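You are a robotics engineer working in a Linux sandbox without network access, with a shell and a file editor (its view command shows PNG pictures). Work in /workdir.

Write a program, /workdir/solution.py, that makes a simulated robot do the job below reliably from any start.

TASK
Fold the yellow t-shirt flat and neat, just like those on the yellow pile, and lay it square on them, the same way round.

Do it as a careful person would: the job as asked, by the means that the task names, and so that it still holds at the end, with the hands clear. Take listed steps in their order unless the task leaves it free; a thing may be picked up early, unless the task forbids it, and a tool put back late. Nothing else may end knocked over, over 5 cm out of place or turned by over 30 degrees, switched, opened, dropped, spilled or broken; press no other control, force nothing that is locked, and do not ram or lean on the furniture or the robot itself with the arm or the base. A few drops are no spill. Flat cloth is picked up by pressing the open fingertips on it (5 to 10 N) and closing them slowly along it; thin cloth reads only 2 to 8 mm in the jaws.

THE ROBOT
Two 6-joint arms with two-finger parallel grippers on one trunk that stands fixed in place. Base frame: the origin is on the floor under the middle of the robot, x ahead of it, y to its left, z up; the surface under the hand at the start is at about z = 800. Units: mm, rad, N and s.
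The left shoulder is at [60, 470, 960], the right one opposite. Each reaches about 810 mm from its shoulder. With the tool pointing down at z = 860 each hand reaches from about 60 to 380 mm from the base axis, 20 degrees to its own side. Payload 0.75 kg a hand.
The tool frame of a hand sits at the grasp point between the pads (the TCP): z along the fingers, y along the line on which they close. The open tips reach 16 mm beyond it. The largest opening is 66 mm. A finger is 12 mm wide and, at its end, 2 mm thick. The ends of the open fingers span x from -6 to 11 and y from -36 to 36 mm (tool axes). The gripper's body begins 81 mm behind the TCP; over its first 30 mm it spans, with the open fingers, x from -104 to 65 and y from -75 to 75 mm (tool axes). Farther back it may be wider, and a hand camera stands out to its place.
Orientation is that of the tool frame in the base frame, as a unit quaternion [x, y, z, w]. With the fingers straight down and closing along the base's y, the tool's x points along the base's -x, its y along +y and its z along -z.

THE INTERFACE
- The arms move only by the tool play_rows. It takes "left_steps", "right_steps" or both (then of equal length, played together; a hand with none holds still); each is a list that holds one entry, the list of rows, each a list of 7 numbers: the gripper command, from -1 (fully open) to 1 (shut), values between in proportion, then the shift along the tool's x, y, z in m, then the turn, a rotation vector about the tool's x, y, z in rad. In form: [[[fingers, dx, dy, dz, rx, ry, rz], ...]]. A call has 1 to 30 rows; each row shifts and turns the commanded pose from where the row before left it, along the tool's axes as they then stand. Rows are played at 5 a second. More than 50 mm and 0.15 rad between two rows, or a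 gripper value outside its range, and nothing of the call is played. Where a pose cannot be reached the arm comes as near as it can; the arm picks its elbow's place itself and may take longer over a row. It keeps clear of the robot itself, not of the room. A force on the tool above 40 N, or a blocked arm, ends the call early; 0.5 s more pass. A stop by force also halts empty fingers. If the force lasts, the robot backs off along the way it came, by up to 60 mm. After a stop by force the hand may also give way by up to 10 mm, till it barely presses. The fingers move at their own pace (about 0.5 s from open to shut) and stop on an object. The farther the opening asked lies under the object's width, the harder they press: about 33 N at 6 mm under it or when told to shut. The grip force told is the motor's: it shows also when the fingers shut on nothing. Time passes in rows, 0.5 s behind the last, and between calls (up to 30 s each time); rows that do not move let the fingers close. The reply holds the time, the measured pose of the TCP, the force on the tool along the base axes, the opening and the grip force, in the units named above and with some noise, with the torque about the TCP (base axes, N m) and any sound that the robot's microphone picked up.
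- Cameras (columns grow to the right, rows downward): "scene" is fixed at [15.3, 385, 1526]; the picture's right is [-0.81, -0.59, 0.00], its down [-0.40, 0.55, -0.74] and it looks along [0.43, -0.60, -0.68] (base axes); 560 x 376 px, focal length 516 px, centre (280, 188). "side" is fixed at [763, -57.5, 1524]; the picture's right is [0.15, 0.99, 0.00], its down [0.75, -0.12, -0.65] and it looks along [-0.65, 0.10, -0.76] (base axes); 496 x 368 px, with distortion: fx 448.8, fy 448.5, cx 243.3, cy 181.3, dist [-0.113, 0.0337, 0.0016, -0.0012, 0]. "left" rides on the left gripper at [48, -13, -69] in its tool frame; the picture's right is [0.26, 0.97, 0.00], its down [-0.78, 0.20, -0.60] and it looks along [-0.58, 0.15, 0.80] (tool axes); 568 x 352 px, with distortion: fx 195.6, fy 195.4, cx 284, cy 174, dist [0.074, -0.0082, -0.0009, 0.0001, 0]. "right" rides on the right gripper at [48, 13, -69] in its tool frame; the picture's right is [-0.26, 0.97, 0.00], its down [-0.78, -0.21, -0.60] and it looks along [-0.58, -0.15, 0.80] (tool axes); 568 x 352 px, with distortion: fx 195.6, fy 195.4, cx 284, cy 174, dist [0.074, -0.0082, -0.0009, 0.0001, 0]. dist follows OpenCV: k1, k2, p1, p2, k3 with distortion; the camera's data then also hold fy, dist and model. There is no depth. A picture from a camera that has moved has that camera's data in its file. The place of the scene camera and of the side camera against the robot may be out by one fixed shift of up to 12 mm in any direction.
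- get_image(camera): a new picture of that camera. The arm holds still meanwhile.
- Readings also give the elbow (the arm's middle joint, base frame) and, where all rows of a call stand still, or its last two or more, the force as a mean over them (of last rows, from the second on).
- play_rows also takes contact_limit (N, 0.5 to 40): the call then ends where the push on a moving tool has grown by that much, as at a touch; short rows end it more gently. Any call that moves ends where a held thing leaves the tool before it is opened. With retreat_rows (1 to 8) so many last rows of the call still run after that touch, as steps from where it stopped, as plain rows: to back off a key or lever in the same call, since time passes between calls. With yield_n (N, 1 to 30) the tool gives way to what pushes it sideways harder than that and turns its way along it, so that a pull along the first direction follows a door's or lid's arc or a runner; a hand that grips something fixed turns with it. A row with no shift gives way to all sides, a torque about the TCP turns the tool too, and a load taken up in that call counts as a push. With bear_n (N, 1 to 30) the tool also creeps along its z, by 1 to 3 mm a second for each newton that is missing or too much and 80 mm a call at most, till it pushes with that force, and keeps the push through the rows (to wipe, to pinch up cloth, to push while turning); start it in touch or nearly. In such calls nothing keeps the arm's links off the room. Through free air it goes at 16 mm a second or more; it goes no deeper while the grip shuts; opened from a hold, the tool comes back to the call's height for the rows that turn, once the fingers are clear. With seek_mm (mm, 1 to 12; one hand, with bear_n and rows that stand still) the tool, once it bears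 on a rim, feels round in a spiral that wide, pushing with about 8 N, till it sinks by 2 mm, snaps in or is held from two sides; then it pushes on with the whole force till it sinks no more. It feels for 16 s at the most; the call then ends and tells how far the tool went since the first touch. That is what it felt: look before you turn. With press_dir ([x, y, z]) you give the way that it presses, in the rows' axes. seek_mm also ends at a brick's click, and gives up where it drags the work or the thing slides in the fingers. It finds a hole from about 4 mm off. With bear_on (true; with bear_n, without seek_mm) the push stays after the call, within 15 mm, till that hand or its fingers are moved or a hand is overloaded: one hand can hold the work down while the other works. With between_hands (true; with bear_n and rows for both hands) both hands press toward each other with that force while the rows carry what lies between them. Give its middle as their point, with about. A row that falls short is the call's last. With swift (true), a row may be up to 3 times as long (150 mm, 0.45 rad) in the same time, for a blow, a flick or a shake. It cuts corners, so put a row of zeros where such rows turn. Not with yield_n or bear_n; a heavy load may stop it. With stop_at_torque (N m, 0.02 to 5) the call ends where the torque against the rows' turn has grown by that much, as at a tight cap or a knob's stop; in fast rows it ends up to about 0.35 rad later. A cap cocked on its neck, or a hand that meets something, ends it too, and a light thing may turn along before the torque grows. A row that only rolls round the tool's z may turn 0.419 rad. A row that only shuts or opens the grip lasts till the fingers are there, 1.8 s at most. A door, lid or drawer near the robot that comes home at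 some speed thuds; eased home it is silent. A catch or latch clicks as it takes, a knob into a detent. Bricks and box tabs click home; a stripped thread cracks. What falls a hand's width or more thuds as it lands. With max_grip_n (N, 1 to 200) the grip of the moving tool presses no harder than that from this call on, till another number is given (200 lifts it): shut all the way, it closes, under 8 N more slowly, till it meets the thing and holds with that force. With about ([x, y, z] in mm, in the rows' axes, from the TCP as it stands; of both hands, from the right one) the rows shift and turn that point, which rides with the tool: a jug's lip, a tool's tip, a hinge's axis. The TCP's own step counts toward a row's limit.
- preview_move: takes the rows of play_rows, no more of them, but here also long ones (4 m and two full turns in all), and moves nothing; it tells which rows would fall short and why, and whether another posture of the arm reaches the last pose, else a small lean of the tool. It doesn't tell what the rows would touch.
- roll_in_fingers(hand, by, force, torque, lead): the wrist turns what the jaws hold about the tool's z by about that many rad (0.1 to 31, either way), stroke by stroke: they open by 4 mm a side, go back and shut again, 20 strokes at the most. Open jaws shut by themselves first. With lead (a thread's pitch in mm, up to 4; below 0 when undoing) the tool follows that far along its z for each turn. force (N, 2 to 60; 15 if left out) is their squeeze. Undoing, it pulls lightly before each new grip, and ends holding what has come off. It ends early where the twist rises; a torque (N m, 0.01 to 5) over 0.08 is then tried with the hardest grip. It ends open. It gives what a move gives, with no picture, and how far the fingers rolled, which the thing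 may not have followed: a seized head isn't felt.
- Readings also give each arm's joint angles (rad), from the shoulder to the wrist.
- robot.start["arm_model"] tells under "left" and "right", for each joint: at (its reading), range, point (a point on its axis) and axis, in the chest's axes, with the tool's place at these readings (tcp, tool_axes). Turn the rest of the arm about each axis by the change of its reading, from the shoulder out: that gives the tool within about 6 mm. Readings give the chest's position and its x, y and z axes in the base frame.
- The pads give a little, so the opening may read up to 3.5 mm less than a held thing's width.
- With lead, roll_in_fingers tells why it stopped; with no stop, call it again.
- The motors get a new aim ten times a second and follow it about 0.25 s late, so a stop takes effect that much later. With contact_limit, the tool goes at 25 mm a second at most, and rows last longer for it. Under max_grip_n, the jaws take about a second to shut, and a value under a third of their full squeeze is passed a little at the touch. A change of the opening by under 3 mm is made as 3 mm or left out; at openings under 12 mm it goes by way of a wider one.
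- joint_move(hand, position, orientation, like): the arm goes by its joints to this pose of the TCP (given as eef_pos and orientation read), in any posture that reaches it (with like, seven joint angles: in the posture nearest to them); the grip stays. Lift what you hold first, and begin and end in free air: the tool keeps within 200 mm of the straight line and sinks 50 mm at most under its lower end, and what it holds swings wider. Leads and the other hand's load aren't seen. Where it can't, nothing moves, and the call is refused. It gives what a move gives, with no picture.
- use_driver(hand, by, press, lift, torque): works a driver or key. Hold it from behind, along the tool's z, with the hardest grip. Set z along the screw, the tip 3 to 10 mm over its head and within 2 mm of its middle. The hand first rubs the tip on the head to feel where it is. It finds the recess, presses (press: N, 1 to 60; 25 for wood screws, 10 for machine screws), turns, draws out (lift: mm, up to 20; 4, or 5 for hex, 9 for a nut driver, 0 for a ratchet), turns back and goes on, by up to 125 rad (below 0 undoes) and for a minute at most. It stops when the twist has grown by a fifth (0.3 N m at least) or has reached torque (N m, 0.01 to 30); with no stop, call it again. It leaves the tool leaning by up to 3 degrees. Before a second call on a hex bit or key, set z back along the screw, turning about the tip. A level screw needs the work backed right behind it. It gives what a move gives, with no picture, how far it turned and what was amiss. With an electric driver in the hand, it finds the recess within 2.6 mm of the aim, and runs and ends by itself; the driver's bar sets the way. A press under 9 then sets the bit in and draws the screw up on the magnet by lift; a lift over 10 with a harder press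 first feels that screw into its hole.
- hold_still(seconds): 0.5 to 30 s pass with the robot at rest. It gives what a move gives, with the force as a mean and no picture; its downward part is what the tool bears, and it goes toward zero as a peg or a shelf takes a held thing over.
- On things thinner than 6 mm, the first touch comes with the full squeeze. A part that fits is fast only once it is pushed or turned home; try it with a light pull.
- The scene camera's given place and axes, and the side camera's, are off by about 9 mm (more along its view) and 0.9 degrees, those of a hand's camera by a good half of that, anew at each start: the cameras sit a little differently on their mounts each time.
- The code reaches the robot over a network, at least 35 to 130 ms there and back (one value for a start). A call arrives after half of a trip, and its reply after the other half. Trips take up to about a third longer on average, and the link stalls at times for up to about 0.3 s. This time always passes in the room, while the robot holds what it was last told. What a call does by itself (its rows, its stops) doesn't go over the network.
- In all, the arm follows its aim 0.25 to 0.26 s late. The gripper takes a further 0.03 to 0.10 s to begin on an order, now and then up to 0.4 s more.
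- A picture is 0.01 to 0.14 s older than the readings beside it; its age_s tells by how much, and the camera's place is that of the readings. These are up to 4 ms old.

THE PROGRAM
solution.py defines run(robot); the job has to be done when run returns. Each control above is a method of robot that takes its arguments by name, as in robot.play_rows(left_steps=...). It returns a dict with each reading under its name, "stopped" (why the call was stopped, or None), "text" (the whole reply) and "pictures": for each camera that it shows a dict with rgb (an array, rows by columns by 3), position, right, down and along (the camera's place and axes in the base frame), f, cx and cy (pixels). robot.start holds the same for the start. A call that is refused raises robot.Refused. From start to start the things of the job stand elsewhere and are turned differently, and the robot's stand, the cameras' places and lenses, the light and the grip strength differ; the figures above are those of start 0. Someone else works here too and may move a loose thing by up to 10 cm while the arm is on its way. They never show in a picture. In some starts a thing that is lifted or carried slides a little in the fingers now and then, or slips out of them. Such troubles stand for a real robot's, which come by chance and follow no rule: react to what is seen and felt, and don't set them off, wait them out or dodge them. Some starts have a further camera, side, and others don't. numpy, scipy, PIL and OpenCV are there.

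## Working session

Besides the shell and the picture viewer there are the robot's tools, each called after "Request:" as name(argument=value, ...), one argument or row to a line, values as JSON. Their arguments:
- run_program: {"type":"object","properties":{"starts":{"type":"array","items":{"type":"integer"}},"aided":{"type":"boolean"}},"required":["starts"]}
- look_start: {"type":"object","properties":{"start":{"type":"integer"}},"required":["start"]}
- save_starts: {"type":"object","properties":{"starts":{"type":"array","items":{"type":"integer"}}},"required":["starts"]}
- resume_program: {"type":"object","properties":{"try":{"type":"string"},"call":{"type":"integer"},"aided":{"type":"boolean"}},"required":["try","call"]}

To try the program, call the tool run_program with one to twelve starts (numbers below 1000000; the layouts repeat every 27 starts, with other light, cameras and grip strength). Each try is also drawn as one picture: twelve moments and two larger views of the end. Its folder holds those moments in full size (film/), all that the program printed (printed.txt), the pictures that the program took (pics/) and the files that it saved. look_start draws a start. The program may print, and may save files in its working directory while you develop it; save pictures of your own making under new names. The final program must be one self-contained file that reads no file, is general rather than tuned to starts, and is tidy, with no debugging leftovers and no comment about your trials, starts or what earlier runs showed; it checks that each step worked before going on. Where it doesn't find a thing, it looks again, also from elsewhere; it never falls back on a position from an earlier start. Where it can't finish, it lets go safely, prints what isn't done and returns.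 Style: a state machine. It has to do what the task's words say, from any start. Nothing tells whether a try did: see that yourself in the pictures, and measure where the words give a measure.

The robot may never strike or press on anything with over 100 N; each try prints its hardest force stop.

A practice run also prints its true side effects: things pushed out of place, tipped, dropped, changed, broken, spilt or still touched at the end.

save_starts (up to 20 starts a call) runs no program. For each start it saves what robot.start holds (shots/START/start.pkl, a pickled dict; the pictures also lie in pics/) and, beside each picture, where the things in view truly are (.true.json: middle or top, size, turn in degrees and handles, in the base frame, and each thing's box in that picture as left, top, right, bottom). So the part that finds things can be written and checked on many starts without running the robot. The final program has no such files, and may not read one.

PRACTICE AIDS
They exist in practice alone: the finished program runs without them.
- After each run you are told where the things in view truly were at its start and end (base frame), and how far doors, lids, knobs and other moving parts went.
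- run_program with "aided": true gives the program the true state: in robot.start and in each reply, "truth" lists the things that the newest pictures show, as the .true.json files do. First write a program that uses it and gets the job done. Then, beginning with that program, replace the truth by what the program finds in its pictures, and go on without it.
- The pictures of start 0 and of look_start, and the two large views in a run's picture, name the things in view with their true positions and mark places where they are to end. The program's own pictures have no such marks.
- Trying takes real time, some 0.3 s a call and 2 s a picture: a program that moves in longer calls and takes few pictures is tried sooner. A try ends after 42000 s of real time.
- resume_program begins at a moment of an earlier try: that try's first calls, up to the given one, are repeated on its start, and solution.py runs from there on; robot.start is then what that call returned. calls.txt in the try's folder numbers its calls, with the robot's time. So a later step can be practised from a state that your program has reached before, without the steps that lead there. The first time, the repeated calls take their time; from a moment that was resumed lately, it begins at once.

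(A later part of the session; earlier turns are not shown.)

```bash
cd /workdir; cat src/e_job.py
```

```text
# ---------------------------------------------------------------- the job

FOLDED_WIDTH, FOLDED_LENGTH = 215.0, 244.0
FLAP = (BODY_WIDTH - FOLDED_WIDTH) / 2
PILE_TOP = TABLE + 50
HEAP_AREA = 70000.0
TIME_LIMIT, MOST_TROUBLES = 900.0, 16

# Where the hands hold a side, in its own axes.
CORNER_HOLD, CUFF_HOLD = np.array([20.0, -26.0]), CUFF_TOP - (7.0, 29.0)
# Trailing a shirt that hangs by one end: how far the hand is to its own side, how high, and how it leans.
TRAIL = ((0, 575, 80), (90, 520, 65), (230, 400, 40), (360, 275, 15))
# Laying a shirt that hangs by one side; first the hem's hand, then the cuff's.
# Lifting it and lowering it before the bench: how far the hands are beyond the bench's edge, and how high.
HOIST = (((130, 290), (150, 300)), ((40, 500), (40, 525)))
LOWER = (((-45, 480), (-45, 515)), ((-45, 150), (-45, 205)))
# Drawing it over the edge, then dropping that side or folding it in: how far the hands are beyond the fold, and how high.
DRAW = (((-280, 135), (-270, 200)), ((-50, 140), (25, 215)))
DROP = (((0, 75), (45, 140)), ((18, 32), (55, 90)))
TUCK = (((-2, 70), (38, 128)), ((3, 42), (5, 112)), ((-11, 35), (-55, 85)), ((-27, 26), (-108, 30)))
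# Laying the folded shirt: the hands' distance from its fold and their height, as shares of its length, and how far it is over.
LAY = ((0.02, 0.97, 0.5), (0.28, 0.8, 0.6), (0.58, 0.55, 0.72), (0.84, 0.3, 0.85), (1.0, 0.13, 0.95))


def farthest_left(x):
    """How far to the left the right hand can hold cloth up."""
    return SHOULDER['right'][1] + np.sqrt(765.0 ** 2 - (x - SHOULDER['right'][0]) ** 2)


def skew_of(along):
    """How far a shirt is turned from lying across the bench with its collar to the right."""
    return wrap(heading(along) + 90)


class Job:
    """The state machine: each state is a method that returns the next one's name, or raises Trouble."""

    def __init__(self, robot):
        self.arms = Arms(robot)
        self.edge = None
        self.shirt = self.box = self.side = self.cuff = None
        self.board = self.home = self.pile = None
        self.holder, self.holds_end, self.hang = 'right', True, 1.0
        self.face_up = self.tucked = self.fetched = self.stacked = False
        self.lays = self.crossings = self.troubles = 0
        self.failed, self.missed = None, []

    def run(self):
        state = 'calibrate'
        while state != 'done':
            state = self.step(state)

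    def step(self, state):
        if state != 'give_up' and not self.stacked and self.arms.reading['time_s'] > TIME_LIMIT:
            return 'give_up'
        try:
            return getattr(self, state)()
        except Trouble as trouble:
            print(f'{state}: {trouble}')
            self.arms.forget_queue()
            self.failed, self.troubles = state, self.troubles + 1
            return 'recover' if self.troubles < MOST_TROUBLES else 'give_up'

    # ------------------------------------------------------------ looking

    def survey(self, thorough=False, height=TABLE + 4):
        """Looks at the work area, from a second place too where the shirt's outline is hidden."""
        views = []
        for stand in (mirrored(self.edge - 10, 135, 1165, 0, 3), mirrored(self.edge + 110, 200, 1115, -90, 5)):
            views += self.arms.views(stand)
            patches = self.shirt_patches(views)
            if patches and patches[0].hidden < 0.01 and not thorough:
                break
        return self.find_shirt(views, height)

    def circle(self, hand, place, z, count=3):
        """Views of a place from up to three sides."""
        side = SIDE[hand]
        stands = ((-110.0, 0.0, 0.0), (10.0, 75.0, -90.0), (10.0, -35.0, 80.0))[:count]
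        return [self.arms.views({hand: placed(hand, min(place[0] + dx, 560.0), place[1] + side * dy, z, side * yaw)})[0]
                for dx, dy, yaw in stands]

    def shirt_patches(self, views, height=TABLE + 4):
        """The cloth on the bench, leaving out the pile and what it hides."""
        pile = Box(self.board.point(0.0, -60.0), self.board.along, BOARD_LENGTH + 80, BOARD_WIDTH + 90)
        return Sight(views, Grid(self.edge - 40, self.edge + 540, -520, 460, 2.0), height).patches(outside=pile)

    def find_shirt(self, views, height=TABLE + 4):
        patches = self.shirt_patches(views, height)
        if not patches:
            raise Trouble('the shirt is not in view')
        self.shirt = patches[0]
        return self.shirt

    def locate_board(self, near):
        """Finds the board from above a place; where it does not show there, from more sides and farther up."""
        self.arms.to({'left': placed('left', self.edge + 20, 440, 1100)}, FAST)
        for height, count in ((1150.0, 1), (1170.0, 3), (1260.0, 3)):
            board, match = find_board(self.circle('right', near, height, count), self.grid_round(near))
            if match > 0.35:
                self.board = board
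                return
        raise Trouble('the board with the pile is not in view')

    def grid_round(self, place):
        return Grid(self.edge - 140, 850, place[1] - 330, place[1] + 330, 2.0)

    def find_pile(self, top=PILE_TOP - 6):
        """The outline of what lies on the board."""
        self.arms.to({'left': placed('left', self.edge + 20, 440, 1100)}, FAST)
        near = self.board.centre
        patches = Sight(self.circle('right', near, 1150.0), self.grid_round(near), top).patches()
        if not patches:
            raise Trouble('the pile is not in view')
        return min(patches, key=lambda patch: np.linalg.norm(patch.centre - near))

    # ------------------------------------------------------------ spreading the shirt

    def calibrate(self):
        """Looks over the bench from many sides: this tells the arms' offsets, the bench's edge, the pile and the shirt."""
        stands = [(310, 135, 1165, 0, 10), (420, 200, 1090, -90, 0), (420, 200, 1190, -165, 30),
                  (460, 160, 1000, -30, 0), (400, 240, 1060, 50, 0), (380, 560, 1090, 0, 0)]
        aside = 25 * (self.troubles % 3)
        views = [view for x, y, z, *turned in stands for view in self.arms.views(mirrored(x, y + aside, z + aside, *turned))]
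        self.arms.calibration = Calibration()
        if self.arms.calibration.solve(views) < 300:
            raise Trouble('the pictures of the bench do not agree')
        self.board, match = find_board(views, Grid(250, 850, -900, -250, 2.0))
        if match < 0.35:
            raise Trouble('the pile is not in view')
        self.edge = find_edge(views[:8])
        self.find_shirt(views)
        return 'pick_up'

    def handle(self):
        """Which hand picks the crumpled shirt up, and where: by a cuff if one is known, else by the flap that sticks out most."""
        shirt = self.shirt
        flaps = [(end, way) for end, way, _ in shirt.flaps()] + [(shirt.tip(way), way) for way in (-LEFT, -AHEAD, LEFT)]
        if self.cuff is not None:
            flaps.sort(key=lambda flap: np.linalg.norm(flap[0] - self.cuff) > 70)
        for end, way in flaps:
            grasp = Grasp(end - way * 40, way, span=60.0)
            fresh = all(np.linalg.norm(end - missed) > 40 for missed in self.missed)
            for hand in ('right', 'left'):
                if fresh and grasp.spot[0] > self.edge + 10 and pinch_options(hand, grasp):
                    self.missed.append(end)
                    self.holds_end |= self.cuff is not None and np.linalg.norm(end - self.cuff) <= 70
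                    return hand, grasp
        self.missed = []
        raise Trouble('no part of the shirt is within reach')

    def pick_up(self):
        """Pinches the shirt with one hand; a heap gets a look from near by first."""
        arms = self.arms
        if self.shirt.area < HEAP_AREA:
            looker = 'right' if self.shirt.centre[1] < 60 else 'left'
            arms.to(self.aside(OTHER[looker]), FAST)
            self.find_shirt(self.circle(looker, self.shirt.centre, 1070.0))
        self.holder, grasp = self.handle()
        arms.to(self.aside(OTHER[self.holder]), FAST)
        pinch(arms, {self.holder: grasp}, hover=60.0)
        arms.shift([self.holder], rise=150.0, speed=FAST)
        self.turn_flap(grasp)
        self.missed, self.cuff, self.hang = [], None, 1.0
        return 'trail'

    def aside(self, hand):
        return {hand: placed(hand, self.edge + 60, SIDE[hand] * 330, 1100)}

    def turn_flap(self, grasp):
        """Raises the holding hand over the middle of the bench, turned so that the end it holds points ahead and outward."""
        hand, x = self.holder, self.edge + 150
        yaw = comfortable(hand, (x, SIDE[hand] * 120), self.arms.goal[hand].yaw + SIDE[hand] * 40 - heading(grasp.way))
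        self.arms.to({hand: placed(hand, x, SIDE[hand] * 60, 1180, yaw, 30, SHUT)}, FAST)

    def trail(self):
        """Lets the shirt hang from one hand and trails its lowest tip out on the bench."""
        arms, hand, x = self.arms, self.holder, self.edge + 150
        yaw = comfortable(hand, (x, SIDE[hand] * 120), arms.goal[hand].yaw)
        poses = [{hand: placed(hand, x, SIDE[hand] * (aside * self.hang - 30), TABLE + height * self.hang, yaw, lean * self.hang, SHUT)}
                 for aside, height, lean in TRAIL]
        arms.to(self.aside(OTHER[hand]), FAST).to(poses[0], FAST).wait(2).play()
        check_hold(arms, [hand])
        for pose in poses[1:]:
            arms.to(pose, STEADY + 80)
        self.lays = self.crossings = 0
        return 'take_tail'

    def take_tail(self):
        """Pinches the trailing tip, which is one of the shirt's ends, with the other hand."""
        arms, holder, hand = self.arms, self.holder, OTHER[self.holder]
        views = self.circle(hand, (self.edge + 150, SIDE[hand] * 40), 1060.0, 2)
        check_hold(arms, [holder])
        tail = self.find_shirt(views)
        tip = tail.tip(LEFT * SIDE[hand])
        way = unit(tip - tail.around(tip, 70).mean(0))
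        grasp = Grasp(tip - way * 32, way)
        if self.hang > 0.6 and (SIDE[hand] * tip[1] < -130 or not pinch_options(hand, grasp)):
            self.hang *= 0.72
            return 'trail'
        pinch(arms, {hand: grasp})
        check_hold(arms, HANDS)
        arms.shift([hand], rise=60.0)
        if self.holds_end:
            self.holds_end = False
            return 'spread'
        arms.to({holder: arms.goal[holder].at((self.edge + 150, SIDE[holder] * 240), 1060.0)}).wait()
        arms.shift([holder], grip=OPEN).wait(2).shift([holder], LEFT * SIDE[holder] * 80, 60.0)
        self.holder, self.holds_end, self.hang = hand, True, 1.0
        self.turn_flap(grasp)
        return 'trail'

    def spread(self):
        """Draws the shirt taut between the hands and lays it away from the robot."""
        arms = self.arms
        board = max(self.board.point(ahead, BOARD_WIDTH / 2)[1] for ahead in (0.0, BOARD_LENGTH / 2))
        middle = np.clip(board + 325, -25.0, 0.0)

        def hold(ahead, height, half, slant=0.0):
            return {hand: placed(hand, self.edge + ahead + SIDE[hand] * slant, middle + SIDE[hand] * half, TABLE + height, 0, 10, SHUT)
                    for hand in HANDS}

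        arms.to(hold(130, 310, 205), FAST)
        for half in np.arange(232.0, 290.0, 14.0):
            arms.to(hold(90, 390, half), FAST).wait(2).play()
            check_hold(arms, HANDS)
            pull = (arms.force('right')[1] - arms.force('left')[1]) / 2
            if pull > 6.5:
                half -= pull - 4.0
                break
        nearer = 0.3 * max(self.edge - 270, 0.0)
        for ahead, height in ((-35, 365), (90, 255), (245, 160), (355, 32)):
            arms.to(hold(ahead - nearer, height, half, 18.0), STEADY + 60)
        let_go(arms, {hand: LEFT * SIDE[hand] for hand in HANDS}).play()
        return 'assess'

    def within_grasp(self, grasps):
        return all(grasp.spot[0] > self.edge + 8 and pinch_options(hand, grasp) for hand, grasp in grasps.items())

    def assess(self):
        """Looks how the shirt lies and picks the step that brings it on."""
        self.survey(thorough=self.tucked)
        tucked, self.tucked = self.tucked, False
        hem = find_sides(self.shirt, HEM_LINE, 180.0)[0]
        by_hem = [hem, hem.opposite()] if hem.misfit < 9 else []
        sides = [side for side in find_sides(self.shirt, SIDE_LINE, ARMPIT[0]) if side.misfit < 8] + by_hem
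        handy = [side for side in sides if -100 < skew_of(side.along) < 120 and self.within_grasp(self.side_grasps(side))]
        lengthwise = [side for side in by_hem if 45 < skew_of(side.along) < 135 and side.out[1] < 0]
        if lengthwise and self.crossings < 2 and self.within_grasp(self.cross_grasps(lengthwise[0])):
            self.side = lengthwise[0]
            return 'cross'
        if not handy or self.lays > 5:
            self.cuff = min((side.place(CUFF_TOP) for side in sides), key=lambda cuff: cuff[0] + cuff[1], default=None)
            return 'pick_up'
        self.side = handy[0]
        self.face_up = self.shirt.print_near(self.side.place(PRINT), 55)[1] > 0.034
        LOG('   side', np.round([self.side.misfit, skew_of(self.side.along), 1000 * self.shirt.print_near(self.side.place(PRINT), 55)[1]], 1))
        return 'fold_near' if tucked and not self.face_up and self.lies_smooth() else 'lay_flat'

    def cross_grasps(self, side):
        return {'left': self.side_grasps(side.opposite())['left'], 'right': self.side_grasps(side)['right']}

    def cross(self):
        """Takes a cuff and the hem's corner on the other side: hanging so, the shirt shakes its collar out."""
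        self.crossings += 1
        pinch(self.arms, self.cross_grasps(self.side))
        self.arms.shift(HANDS, rise=70.0)
        return 'spread'

    def side_grasps(self, side):
        """How to take a side: the left hand by its hem corner, the right one by its cuff."""
        shirt, skew = self.shirt, skew_of(side.along)
        corner = shirt.tip(unit(side.out - side.along), side.origin, 70)
        cuff = shirt.tip(unit(side.out + 0.22 * side.along), side.place(CUFF_TOP - (30, 0)), 100)
        way = unit(cuff - shirt.around(cuff, 50).mean(0))
        depth = np.clip((self.edge + 12 - cuff[0]) / max(-way[0], 0.1), 30, 55)
        askew = (-20, 90) if left_of(side.out) @ side.along < 0 else (-90, 20)
        return {'left': Grasp(corner + side.place(CORNER_HOLD) - side.origin, side.out, skew - 90, askew=askew),
                'right': Grasp(cuff - way * depth, way, skew + (90 if skew < 45 else -90))}

    def lay_flat(self):
        """Hangs the shirt by one side and draws it over the bench's edge, which turns it over and smooths it.

        If it comes to lie face down, that side is folded in.
        """
        arms = self.arms
        self.lays += 1
        pinch(arms, self.side_grasps(self.side))
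        yaws = {hand: arms.goal[hand].yaw - skew_of(self.side.along) for hand in HANDS}
        fold = min(self.edge + 376, 712.0)

        def move(rows, start, speed, lean=20.0, middle=-5.0, taut=4.0):
< truncated lines 295-329 >
...ck_inset(fold)
        depths = -fold.local(self.side.place([(0.0, 0.0), ARMPIT]))[:, 1]
        hem = self.shirt.profile(-fold.along, fold.place((60.0, 0.0)), np.arange(15.0, depths[0] - 12, 5.0))
        slant = np.ptp(hem) if len(hem) else np.inf
        corner = np.linalg.norm(self.shirt.outline - self.side.origin, axis=1).min()
        LOG('   smooth', np.round([self.side.misfit, skew_of(fold.along), fold.misfit, inset, collar, *depths, slant, corner, self.shirt.box(fold.along).length], 1))
        return (abs(skew_of(fold.along)) < 25 and fold.misfit < 16 and collar < 5 and abs(inset - FOLDED_WIDTH / 2 - 3) < 22
                and np.abs(depths - BODY_WIDTH + FLAP).max() < 36 and slant < 22 and corner < 22)

    def fold_near(self):
        """Draws the shirt nearer and square to the bench, and folds the near side in, a little farther at the hem."""
        arms, fold = self.arms, self.far_fold()
        widths = {'left': FOLDED_WIDTH - 9, 'right': np.clip(2 * self.neck_inset(fold)[0], FOLDED_WIDTH + 3, FOLDED_WIDTH + 7)}
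        spots = {hand: fold.local(spot) for hand, spot in pinch(arms, self.side_grasps(self.side)).items()}
        far = max(self.edge + 235, 540.0)
        hem = farthest_left(far - 186) - 106
        drawn = {hand: Pose(far + spots[hand][1], hem + spots['left'][0] - spots[hand][0], TABLE + 25 + 20 * (hand == 'right'),
                            arms.goal[hand].yaw - skew_of(fold.along), grip=SHUT) for hand in HANDS}
        arms.shift(HANDS, rise=32.0)
        arms.to(drawn, STEADY - 60).wait().play()
        check_hold(arms, HANDS)
        flap = {hand: -spots[hand][1] - widths[hand] for hand in HANDS}
        line = {hand: arms.actual(hand).x + flap[hand] for hand in HANDS}
        for share, height, lean in ((-0.5, 0.6, 0), (0.1, 0.75, -10), (0.65, 0.48, -25), (1.0, 0.0, -30)):
            arms.to({hand: drawn[hand]._replace(x=line[hand] + share * flap[hand], z=TABLE + 27 + height * flap[hand], lean_x=lean,
                                                yaw=folded_over(drawn[hand], AHEAD) if share > 0 else drawn[hand].yaw)
                     for hand in HANDS}, STEADY, 2)
        arms.wait().play()
        check_hold(arms, HANDS)
        release_flap(arms, AHEAD).play()
        return 'check_strip'

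    def is_square(self, length, slack, height):
        """Whether the shirt lies across the bench and fills a rectangle of this length and of the pile's width."""
        box = self.box = self.survey(True, height).box(-LEFT)
        LOG('   square', box.centre, np.round([skew_of(box.along), box.length, box.width, 100 * self.shirt.area / box.length / box.width], 1))
        return (abs(box.length - length) < slack and abs(box.width - FOLDED_WIDTH - 5) < 24
                and self.shirt.area > 0.85 * box.length * box.width and abs(skew_of(box.along)) < 20)

    def check_strip(self):
        return 'fold_half' if self.is_square(BODY_LENGTH, 30, TABLE + 7) else 'assess'

    def corner(self, way, across, inset):
        """The point of an end of the strip or pack that lies so far inside one of its sides."""
        side = self.shirt.end(across, self.box.centre + way * (self.box.length / 2 - 40))
        return self.shirt.end(way, side - across * inset)

    def fold_half(self):
        """Lifts the hem by its corners, which draws the strip to the left, and lays it on the shoulders."""
        arms, way, far = self.arms, -self.box.along, left_of(self.box.along)
        spots = pinch(arms, {'left': Grasp(self.corner(way, far, 22.0) - way * 21, way, 0, 45.0, (0, 0), (6.0, 12.0), 6.0),
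                             'right': Grasp(self.corner(way, -far, 22.0) - way * 28, way, 0, 50.0, (20, 40), meet=6.0)})
        spots['right'] = spots['right'] + way * 7
        middle, line = (spots['left'] + spots['right']) / 2, spots['left'] - spots['right']
        xs = {hand: middle[0] + SIDE[hand] * (np.linalg.norm(line) + 3) / 2 for hand in HANDS}
        held = {hand: arms.goal[hand]._replace(yaw=arms.goal[hand].yaw - heading(line)) for hand in HANDS}
        top = farthest_left(xs['right'])

        def hold(y, height, share, ahead=0.0):
            return {hand: pose.at((xs[hand] + ahead, y), TABLE + height, yaw=pose.yaw + share * (folded_over(pose, LEFT) - pose.yaw))
                    for hand, pose in held.items()}

        arms.shift(HANDS, rise=40.0)
        arms.to(hold((middle[1] + top) / 2, 170, 0.3)).to(hold(top, 315, 0.5)).wait().play()
        check_hold(arms, HANDS)
        for back, height, share in ((0, 255, 0.5), (70, 180, 0.6), (130, 125, 0.8)):
            arms.to(hold(top - back, height, share), STEADY - 40)
        arms.wait().play()
        check_hold(arms, HANDS)
        collar, side = self.shoulders(np.array([middle[0], top - 258]))
        ahead = np.clip(side - 21 - xs['left'], -10, 10)
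        LOG('   collar', collar, 'expected', top - 258, 'side', side, 'ahead', ahead)
        arms.to(hold(collar + 101, 85, 0.9, ahead), SLOW + 40).to(hold(collar + 65, 48, 1.0, ahead), SLOW).wait().play()
        check_hold(arms, HANDS)
        release_flap(arms, -LEFT).play()
        return 'check_pack'

    def shoulders(self, near):
        """The y of the collar's tips and the x of the far side behind them, seen past the hem that the hands hold."""
        grid = Grid(near[0] - 160, near[0] + 160, near[1] - 80, near[1] + 100, 2.0)
        patches = Sight([self.arms.view(hand) for hand in HANDS], grid, TABLE + 7).patches(1500.0)
        if not patches:
            raise Trouble('the shoulders are not in view')
        collar = patches[0].outline[:, 1].min()
        return collar, near[0] + np.median(patches[0].profile(AHEAD, (near[0], collar), np.arange(32.0, 60.0, 4.0)))

    def check_pack(self):
        if self.is_square(FOLDED_LENGTH + 10, 24, TABLE + 13):
            return 'fetch_pile'
        return 'clear_pile' if self.fetched else 'assess'

    # ------------------------------------------------------------ stacking

    def slide_board(self, goal, slack, leftmost=-60.0):
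        """Pushes the board, looking after each push, until it lies at a goal (x, y, heading)."""
        for _ in range(8):
            push = plan_push(self.board, np.array(goal), slack, self.edge, leftmost)
            LOG('   board', self.board.centre, round(heading(self.board.along)), 'goal', np.array(goal), 'push', push and np.array(push[3:]), push and push.board())
            if push is None:
                return
            push_board(self.arms, push, self.edge)
            self.locate_board(push.board()[:2])
        raise Trouble('the board with the pile does not go to its place')

    def slide_home(self):
        self.slide_board((*self.home.centre, heading(self.home.along)), (28.0, 28.0, 17.0))
        self.fetched = False

    def fetch_pile(self):
        """Slides the board with the pile to where both hands reach it."""
        self.locate_board(self.board.centre)
        if not self.fetched:
            self.home, self.fetched = self.board, True
        collar = self.shirt.outline[:, 1].min()
        y = collar - 40 - BOARD_WIDTH / 2
        x = np.clip(395 + 1.5 * (y + 205), self.edge + 50, max(self.edge + 50, 395))
        self.slide_board((x, y, 0.0), (20.0, 13.0, 10.0), collar - 25)
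        self.pile = self.find_pile().box(self.board.along)
        return 'stack'

    def stack(self):
        """Lifts the folded shirt by the corners of its open end and lays it on the pile, face up."""
        arms, pack, pile = self.arms, self.box, self.pile
        far = left_of(pack.along)
        end = self.corner(pack.along, far, 38.0) - pack.along * 46
        near = self.shirt.end(-far, end - far * 100) + far * 40
        pull = VARIANT(28.0, 24.0)
        spots = pinch(arms, {'left': Grasp(near, -far, -90, 60.0, (0, 0), (8.0, VARIANT(21.0, 32.0)), -7.0)})
        arms.to({'left': arms.goal['left'].moved(rise=24.0).leaning(far * 46)}).shift(['left'], -far * pull, speed=SLOW / 2).play()
        LOOK(arms)
        spots.update(pinch(arms, {'right': Grasp(end, pack.along, 0, 62.0, (0, 20), (8.0, 21.0), -7.0)}))
        LOOK(arms)
        spots = {'left': spots['left'] + far * (5 - pull), 'right': spots['right']}
        middle, line = (spots['left'] + spots['right']) / 2, spots['left'] - spots['right']
        hang = pack.length / 2 + (middle - pack.centre) @ pack.along
        fold = pile.point(3 - pack.length / 2, -(middle - pack.centre) @ far - 10)
        twist = wrap(heading(left_of(pile.along)) - heading(line))
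        held = dict(arms.goal)

        def hold(place, z, turned, flipped):
            across = direction(heading(line) + twist * turned)
            half = across * (np.linalg.norm(line) / 2 + 2)
            left = held['left'].at(place + half, z, yaw=held['left'].yaw + twist * turned + 180 * flipped)
            right = held['right'].at(place - half, z + 24 * max(flipped - 0.5, 0), yaw=held['right'].yaw + twist * turned)
            return {'left': left.leaning(-across * min(40 + 60 * flipped, 62)),
                    'right': right.leaning(left_of(across) * 66 * (flipped - 0.45))}

        arms.to({hand: pose.at(pose.place, TABLE + 45) for hand, pose in held.items()})
        arms.to(hold(middle - pack.along * 45, TABLE + 150, 0.1, 0.3)).play()
        LOOK(arms)
        arms.to(hold(middle - pack.along * 45, PILE_TOP + hang + 50, 0.3, 0.5))
        arms.to(hold(fold - pile.along * 8, PILE_TOP + hang + 35, 1.0, 0.5), STEADY - 60).wait(2).play()
        check_hold(arms, HANDS)
        for ahead, height, flipped in LAY:
            arms.to(hold(fold + pile.along * ahead * hang, PILE_TOP + height * hang, 1.0, flipped), SLOW + 20)
        arms.wait().play()
        check_hold(arms, HANDS)
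        away = unit(left_of(pile.along) + 0.25 * pile.along)
        arms.to({'left': arms.goal['left']._replace(grip=24.0), 'right': arms.goal['right'].moved(pile.along * 12, grip=30.0)}).wait()
        arms.to({'left': arms.goal['left'].moved(away * 62, 8.0), 'right': arms.goal['right'].moved(pile.along * 44, 24.0)}, SLOW)
        arms.to({'left': arms.goal['left'].moved(away * 40, 70.0), 'right': arms.goal['right'].moved(rise=70.0).leaning((0, 0))}).play()
        return 'inspect'

    def inspect(self):
        """Checks that the shirt shows its print and that nothing of it sticks out over the pile's edges."""
        stack = self.find_pile(PILE_TOP + 10)
        over = self.pile.beyond(stack.outline).max()
        spot, ink = stack.print_near(self.pile.point(-30.0), 70)
        LOG('   inspect', round(over), self.pile.local(spot), round(ink, 3), self.pile, stack.box(self.pile.along))
        self.stacked = over < 28 and ink > 0.025
        return 'put_back' if self.stacked else 'clear_pile'

    def put_back(self):
        """Slides the board to where it stood."""
        self.locate_board(self.board.centre)
        self.slide_home()
        if not self.stacked:
            return 'assess'
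        print('The shirt lies folded on the pile.')
        return 'done'

    # ------------------------------------------------------------ when something went wrong

    def beside_pile(self):
        """Whether the shirt lies on the bench, clear of the board."""
        patches = self.shirt_patches(self.arms.views(mirrored(self.edge - 10, 135, 1165, 0, 3)))
        return bool(patches) and patches[0].area > 25000 and self.board.beyond(patches[0].outline).min() > 5

    def clear_pile(self):
        """Takes the shirt off the pile and the board, so that it can be folded anew."""
        stack = self.find_pile(PILE_TOP)
        if self.beside_pile():
            return 'put_back'
        beyond = self.board.beyond(stack.outline)
        end = stack.outline[np.argmax(beyond)]
        way = unit(end - stack.around(end, 70).mean(0))
        grasp = Grasp(end - way * 32, way)
        if beyond.max() < 80 or end[0] < self.edge or not pinch_options('right', grasp):
            grasp = Grasp(stack.centre, LEFT, span=OPEN, meet=OPEN / 2, floor=PILE_TOP + 8)
        self.arms.to({'left': placed('left', self.edge + 20, 440, 1100)}, FAST)
        pinch(self.arms, {'right': grasp})
        self.arms.shift(['right'], rise=120.0).play()
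        self.set_down(self.free_hands())
        return 'put_back'

    def free_hands(self):
        """Opens the hands and takes them aside, but for one that holds the shirt up; returns that one."""
        arms = self.arms
        raised = [hand for hand in HANDS if arms.goal[hand].grip == SHUT and arms.opening(hand) >= HELD
                  and arms.actual(hand).z > TABLE + 70]
        carrier = raised[-1] if raised else None
        empty = [hand for hand in HANDS if hand != carrier]
        arms.to({hand: arms.goal[hand].moved(rise=6.0, grip=max(arms.goal[hand].grip, 45.0)) for hand in empty}).wait(2)
        arms.to({hand: arms.goal[hand].moved(rise=max(1010 - arms.goal[hand].z, 0.0)) for hand in empty})
        arms.to({hand: placed(hand, 330, SIDE[hand] * 420, 1130) for hand in empty}, FAST)
        if carrier:
            arms.to({carrier: arms.goal[carrier].moved(rise=max(1250 - arms.goal[carrier].z, 0.0))}, FAST)
        arms.play()
        return carrier

    def set_down(self, carrier):
        """Lays the shirt that a hand holds up in the work area and lets it go."""
        if carrier:
            x, y = 0.7 * self.edge + 245, 90.0 if self.fetched else 0.0
            yaw = comfortable(carrier, (x, y), self.arms.goal[carrier].yaw)
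            self.arms.to({carrier: placed(carrier, x, y, 1320, yaw, 70, SHUT)}).wait(2)
            self.arms.to({carrier: placed(carrier, x, y - 20, TABLE + 110, yaw, 30, SHUT)})
            let_go(self.arms, {carrier: -outward(carrier, (x, y))}).play()

    def recover(self):
        """Frees the hands and goes on from what is to be seen."""
        carrier = self.free_hands()
        self.tucked = False
        if carrier and not self.fetched and self.failed not in ('trail', 'take_tail'):
            self.holder, self.holds_end, self.hang = carrier, True, 1.0
            return 'trail'
        self.set_down(carrier)
        if self.shirt is None:
            return 'calibrate'
        if not self.fetched:
            return 'assess'
        self.locate_board(self.board.centre)
        if self.stacked:
            return 'put_back'
        return 'check_pack' if self.beside_pile() else 'clear_pile'

    def give_up(self):
        """Lets go, puts the board back if it can, and tells what is left undone."""
        try:
            self.set_down(self.free_hands())
            if self.fetched:
                self.locate_board(self.board.centre)
                self.slide_home()
        except Trouble as trouble:
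            print(f'give_up: {trouble}')
        if not self.stacked:
            print('Not done: the shirt does not lie folded on the pile.')
        if self.fetched:
            print('Not done: the board with the pile is not back in its place.')
        return 'done'


def run(robot):
    Job(robot).run()
```

```bash
cd /workdir; sed -n 290,332p src/e_job.py; cat dev/hooks.py; cat dev/r7.py
```

```text
        pinch(arms, self.side_grasps(self.side))
        yaws = {hand: arms.goal[hand].yaw - skew_of(self.side.along) for hand in HANDS}
        fold = min(self.edge + 376, 712.0)

        def move(rows, start, speed, lean=20.0, middle=-5.0, taut=4.0):
            for row in rows:
                half = np.sqrt(np.sum((CUFF_HOLD - CORNER_HOLD) ** 2) - np.sum(np.subtract(*row) ** 2)) / 2 + taut
                places = {hand: (start + beyond, middle + SIDE[hand] * half, TABLE + height) for hand, (beyond, height) in zip(HANDS, row)}
                arms.to({hand: Pose(*place, comfortable(hand, place, yaws[hand]), lean, 0.0, SHUT) for hand, place in places.items()}, speed, 2)
            arms.wait().play()
            check_hold(arms, HANDS)

        arms.shift(HANDS, rise=70.0)
        move(HOIST, self.edge, FAST, middle=20.0, taut=0.0)
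        move(LOWER, self.edge, STEADY + 60, middle=20.0)
        move(DRAW, fold, STEADY + 60)
        move(TUCK if self.face_up else DROP, fold, STEADY, 30.0)
        release_flap(arms, -AHEAD if self.face_up else AHEAD).play()
        self.tucked = self.face_up
        return 'assess'

    # ------------------------------------------------------------ folding

    def far_fold(self):
        """The far fold as a side: its end at the hem and its direction; its misfit tells how crooked it is."""
        side, along = self.side, np.arange(30.0, 410.0, 10.0)
        depth = self.shirt.profile(-side.out, side.origin, along * (left_of(-side.out) @ side.along))
        slope, level = np.polyfit(along, depth, 1)
        way = unit(side.along - slope * side.out)
        return Side(side.place((0.0, -level)), way, left_of(way), np.abs(depth - level - slope * along).max())

    def neck_inset(self, fold):
        """How far the neck is from the far fold, and how far the outline there is from a collar's."""
        neck, misfit = find_neck(self.shirt, fold.along, fold.place((380.0, -FOLDED_WIDTH / 2)))
        return -fold.local(neck)[1], misfit

    def lies_smooth(self):
        """Whether the outline is that of a flat shirt whose far side is folded in as far as it should be."""
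        fold = self.far_fold()
        inset, collar = self.neck_inset(fold)
        depths = -fold.local(self.side.place([(0.0, 0.0), ARMPIT]))[:, 1]
        hem = self.shirt.profile(-fold.along, fold.place((60.0, 0.0)), np.arange(15.0, depths[0] - 12, 5.0))
        slant = np.ptp(hem) if len(hem) else np.inf


# ================================================================ DEV ONLY
import pickle, time, os, traceback
np.set_printoptions(precision=1, suppress=True, linewidth=220)
DEV = dict(state='', n=0, t0=time.time(), calls=0)
def LOG(*a):
    with open('log.txt', 'a') as f: print(*a, file=f)
_play, _view = Arms.play_rows, Arms.view
def play_rows(self, queue, pressing):
    t = self.reading['time_s']; DEV['calls'] += 1; err = None
    stop = None
    try: stop = _play(self, queue, pressing)
    except Trouble as e: err = e
    o = f"  #{DEV['calls']} rows={len(queue)} t={self.reading['time_s']} dt={self.reading['time_s']-t:.1f} wall={time.time()-DEV['t0']:.0f}"
    for h in HANDS:
        if queue[0][h] != queue[-1][h] or queue[-1][h].grip < 1:
            a = self.actual(h); g = queue[-1][h]
            o += f"\n      {h[0]} {np.array(g[:6]).round().astype(int).tolist()} err={np.subtract(a[:3], g[:3])} F={self.force(h)} open={a.grip}"
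    extra = [l for l in self.reading['text'].split('\n') if not l.startswith(('time_s', 'left', 'right', 'chest', 'stops so far'))]
    LOG(o, extra or '', err or '', stop or '')
    if err: raise err
    if DEV.get('peek') and any(queue[-1][h].grip < 1 and queue[0][h] != queue[-1][h] for h in HANDS) and max(queue[-1][h].z for h in HANDS if queue[-1][h].grip < 1) > 800:
        peek(self, 'side' if 'side' in self.robot.start['pictures'] or DEV.get('side') else 'scene')
        for c in DEV.get('also', {}).get(DEV['state'], []): peek(self, c)
    return stop
def view(self, hand):
    v = _view(self, hand); DEV['n'] += 1; DEV['calls'] += 1
    pickle.dump({'pic': v.picture, 'cam': hand, 'rep': {k: x for k, x in self.reading.items() if k != 'pictures'}}, open(f"v{DEV['n']:03d}_{DEV['state']}_{hand}.pkl", 'wb'))
    for t in self.reading.get('truth', []):
        if 'board' in t['name']: DEV['board'] = t
        if 'folded' in t['name']: DEV['top' if t['centre'][2] > 830 else 'low'] = t
    return v
Arms.play_rows, Arms.view = play_rows, view
def peek(arms, cam):
    r = arms.robot.get_image(camera=cam); p = r['pictures'][cam]; DEV['calls'] += 1
    arms.reading.update({k: v for k, v in r.items() if k != 'truth'})
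    cv2.imwrite(f"k{DEV['calls']:03d}_{DEV['state']}_{cam}.png", p['rgb'][..., ::-1])
def save(job, state):
    d = {k: ('NT', type(v).__name__, tuple(v)) if hasattr(v, '_fields') else v for k, v in vars(job).items() if k != 'arms' and isinstance(v, (int, float, str, tuple, list, dict, np.ndarray))}
    if job.shirt is not None: d['shirt'] = ('PATCH', job.shirt.outline)
    d['has_side'] = 'side' in job.arms.robot.start['pictures'] or DEV.get('side', False)
    pickle.dump(dict(job=d, errors=job.arms.calibration.errors, aim=job.arms.aim, goal={h: tuple(p) for h, p in job.arms.goal.items()}, sense=job.arms.sense, state=state, calls=DEV['calls'], n=DEV['n'],
                     key=[job.arms.reading[k] for k in ('time_s', 'left_eef_pos', 'right_eef_pos')]), open(f"s{DEV['calls']:03d}_{state}.pk", 'wb'))
    pickle.dump(job.arms.calibration.errors, open('cal.pk', 'wb'))
def restore(job):
    import glob
    r = job.arms.reading; best = None
    if r['time_s'] < 1: return None
    for f in sorted(glob.glob('/workdir/runs/*/s[0-9]*.pk')):
        D = pickle.load(open(f, 'rb')); k = D['key']
        e = abs(k[0]-r['time_s'])*.3+np.abs(np.subtract(k[1], r['left_eef_pos'])).sum()+np.abs(np.subtract(k[2], r['right_eef_pos'])).sum()
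        if best is None or e < best[0]: best = e, f, D
    e, f, D = best; LOG('restored', f, e); print('restored', f, round(e, 1))
    for k, v in D['job'].items():
        if isinstance(v, tuple) and isinstance(v[0], str) and v[0] == 'NT': v = globals()[v[1]](*v[2])
        elif isinstance(v, tuple) and isinstance(v[0], str) and v[0] == 'PATCH':
            S = Sight([], Grid(150, 950, -850, 460, 2.0)); S.seen[:] = True; v = Patch(S, v[1])
        setattr(job, k, v)
    DEV['side'] = D['job'].get('has_side')
    job.arms.calibration.errors = D['errors']; job.arms.aim = D['aim']; job.arms.goal = {h: Pose(*p) for h, p in D['goal'].items()}
    job.arms.sense = D.get('sense', job.arms.sense)
    DEV['calls'], DEV['n'] = D['calls'], D['n']
    return D['state']
def note(job, state):
    DEV['state'] = state; save(job, state); LOG('==', state, 'call', DEV['calls'], 't', job.arms.reading['time_s'])
    for t in job.arms.reading.get('truth', []):
        if t['name'] == 'yellow t-shirt': LOG('   truth', np.array(t['own_corners'], int).tolist(), 'neck', t['neck'], 'top', t['top_z'], 'corners', np.array(t['corners'], int).tolist())
    if 'board' in DEV: LOG('   board truth', DEV['board']['centre'], DEV['board']['yaw'] + 90, 'top', DEV.get('top', {}).get('centre'), DEV.get('top', {}).get('yaw'), 'seen', job.board and (job.board.centre, round(heading(job.board.along))))
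def VARIANT(*options):
    try: return options[int(os.getcwd().split('start')[1].split('_')[0]) % len(options)]
    except Exception: return options[0]
def LOOK(arms):
    for h in HANDS: arms.view(h)
_step = Job.step
def step(self, state):
    note(self, state)
    new = _step(self, state)
    if new in ('recover', 'give_up'): LOG('TROUBLE in', state)
    print(round(self.arms.reading['time_s']), state, end=' | ')
    return new
Job.step = step
def run(robot):
    job = Job(robot)
    state = restore(job) or 'calibrate'
    DEV['peek'] = True
    while state != 'done':
        if job.arms.reading['time_s'] > 230 and state in ('assess', 'pick_up', 'recover', 'lay_flat') or state == 'clear_pile' or (job.troubles > 3):
            print('dev stop'); break
        state = job.step(state)
    note(job, state)
```

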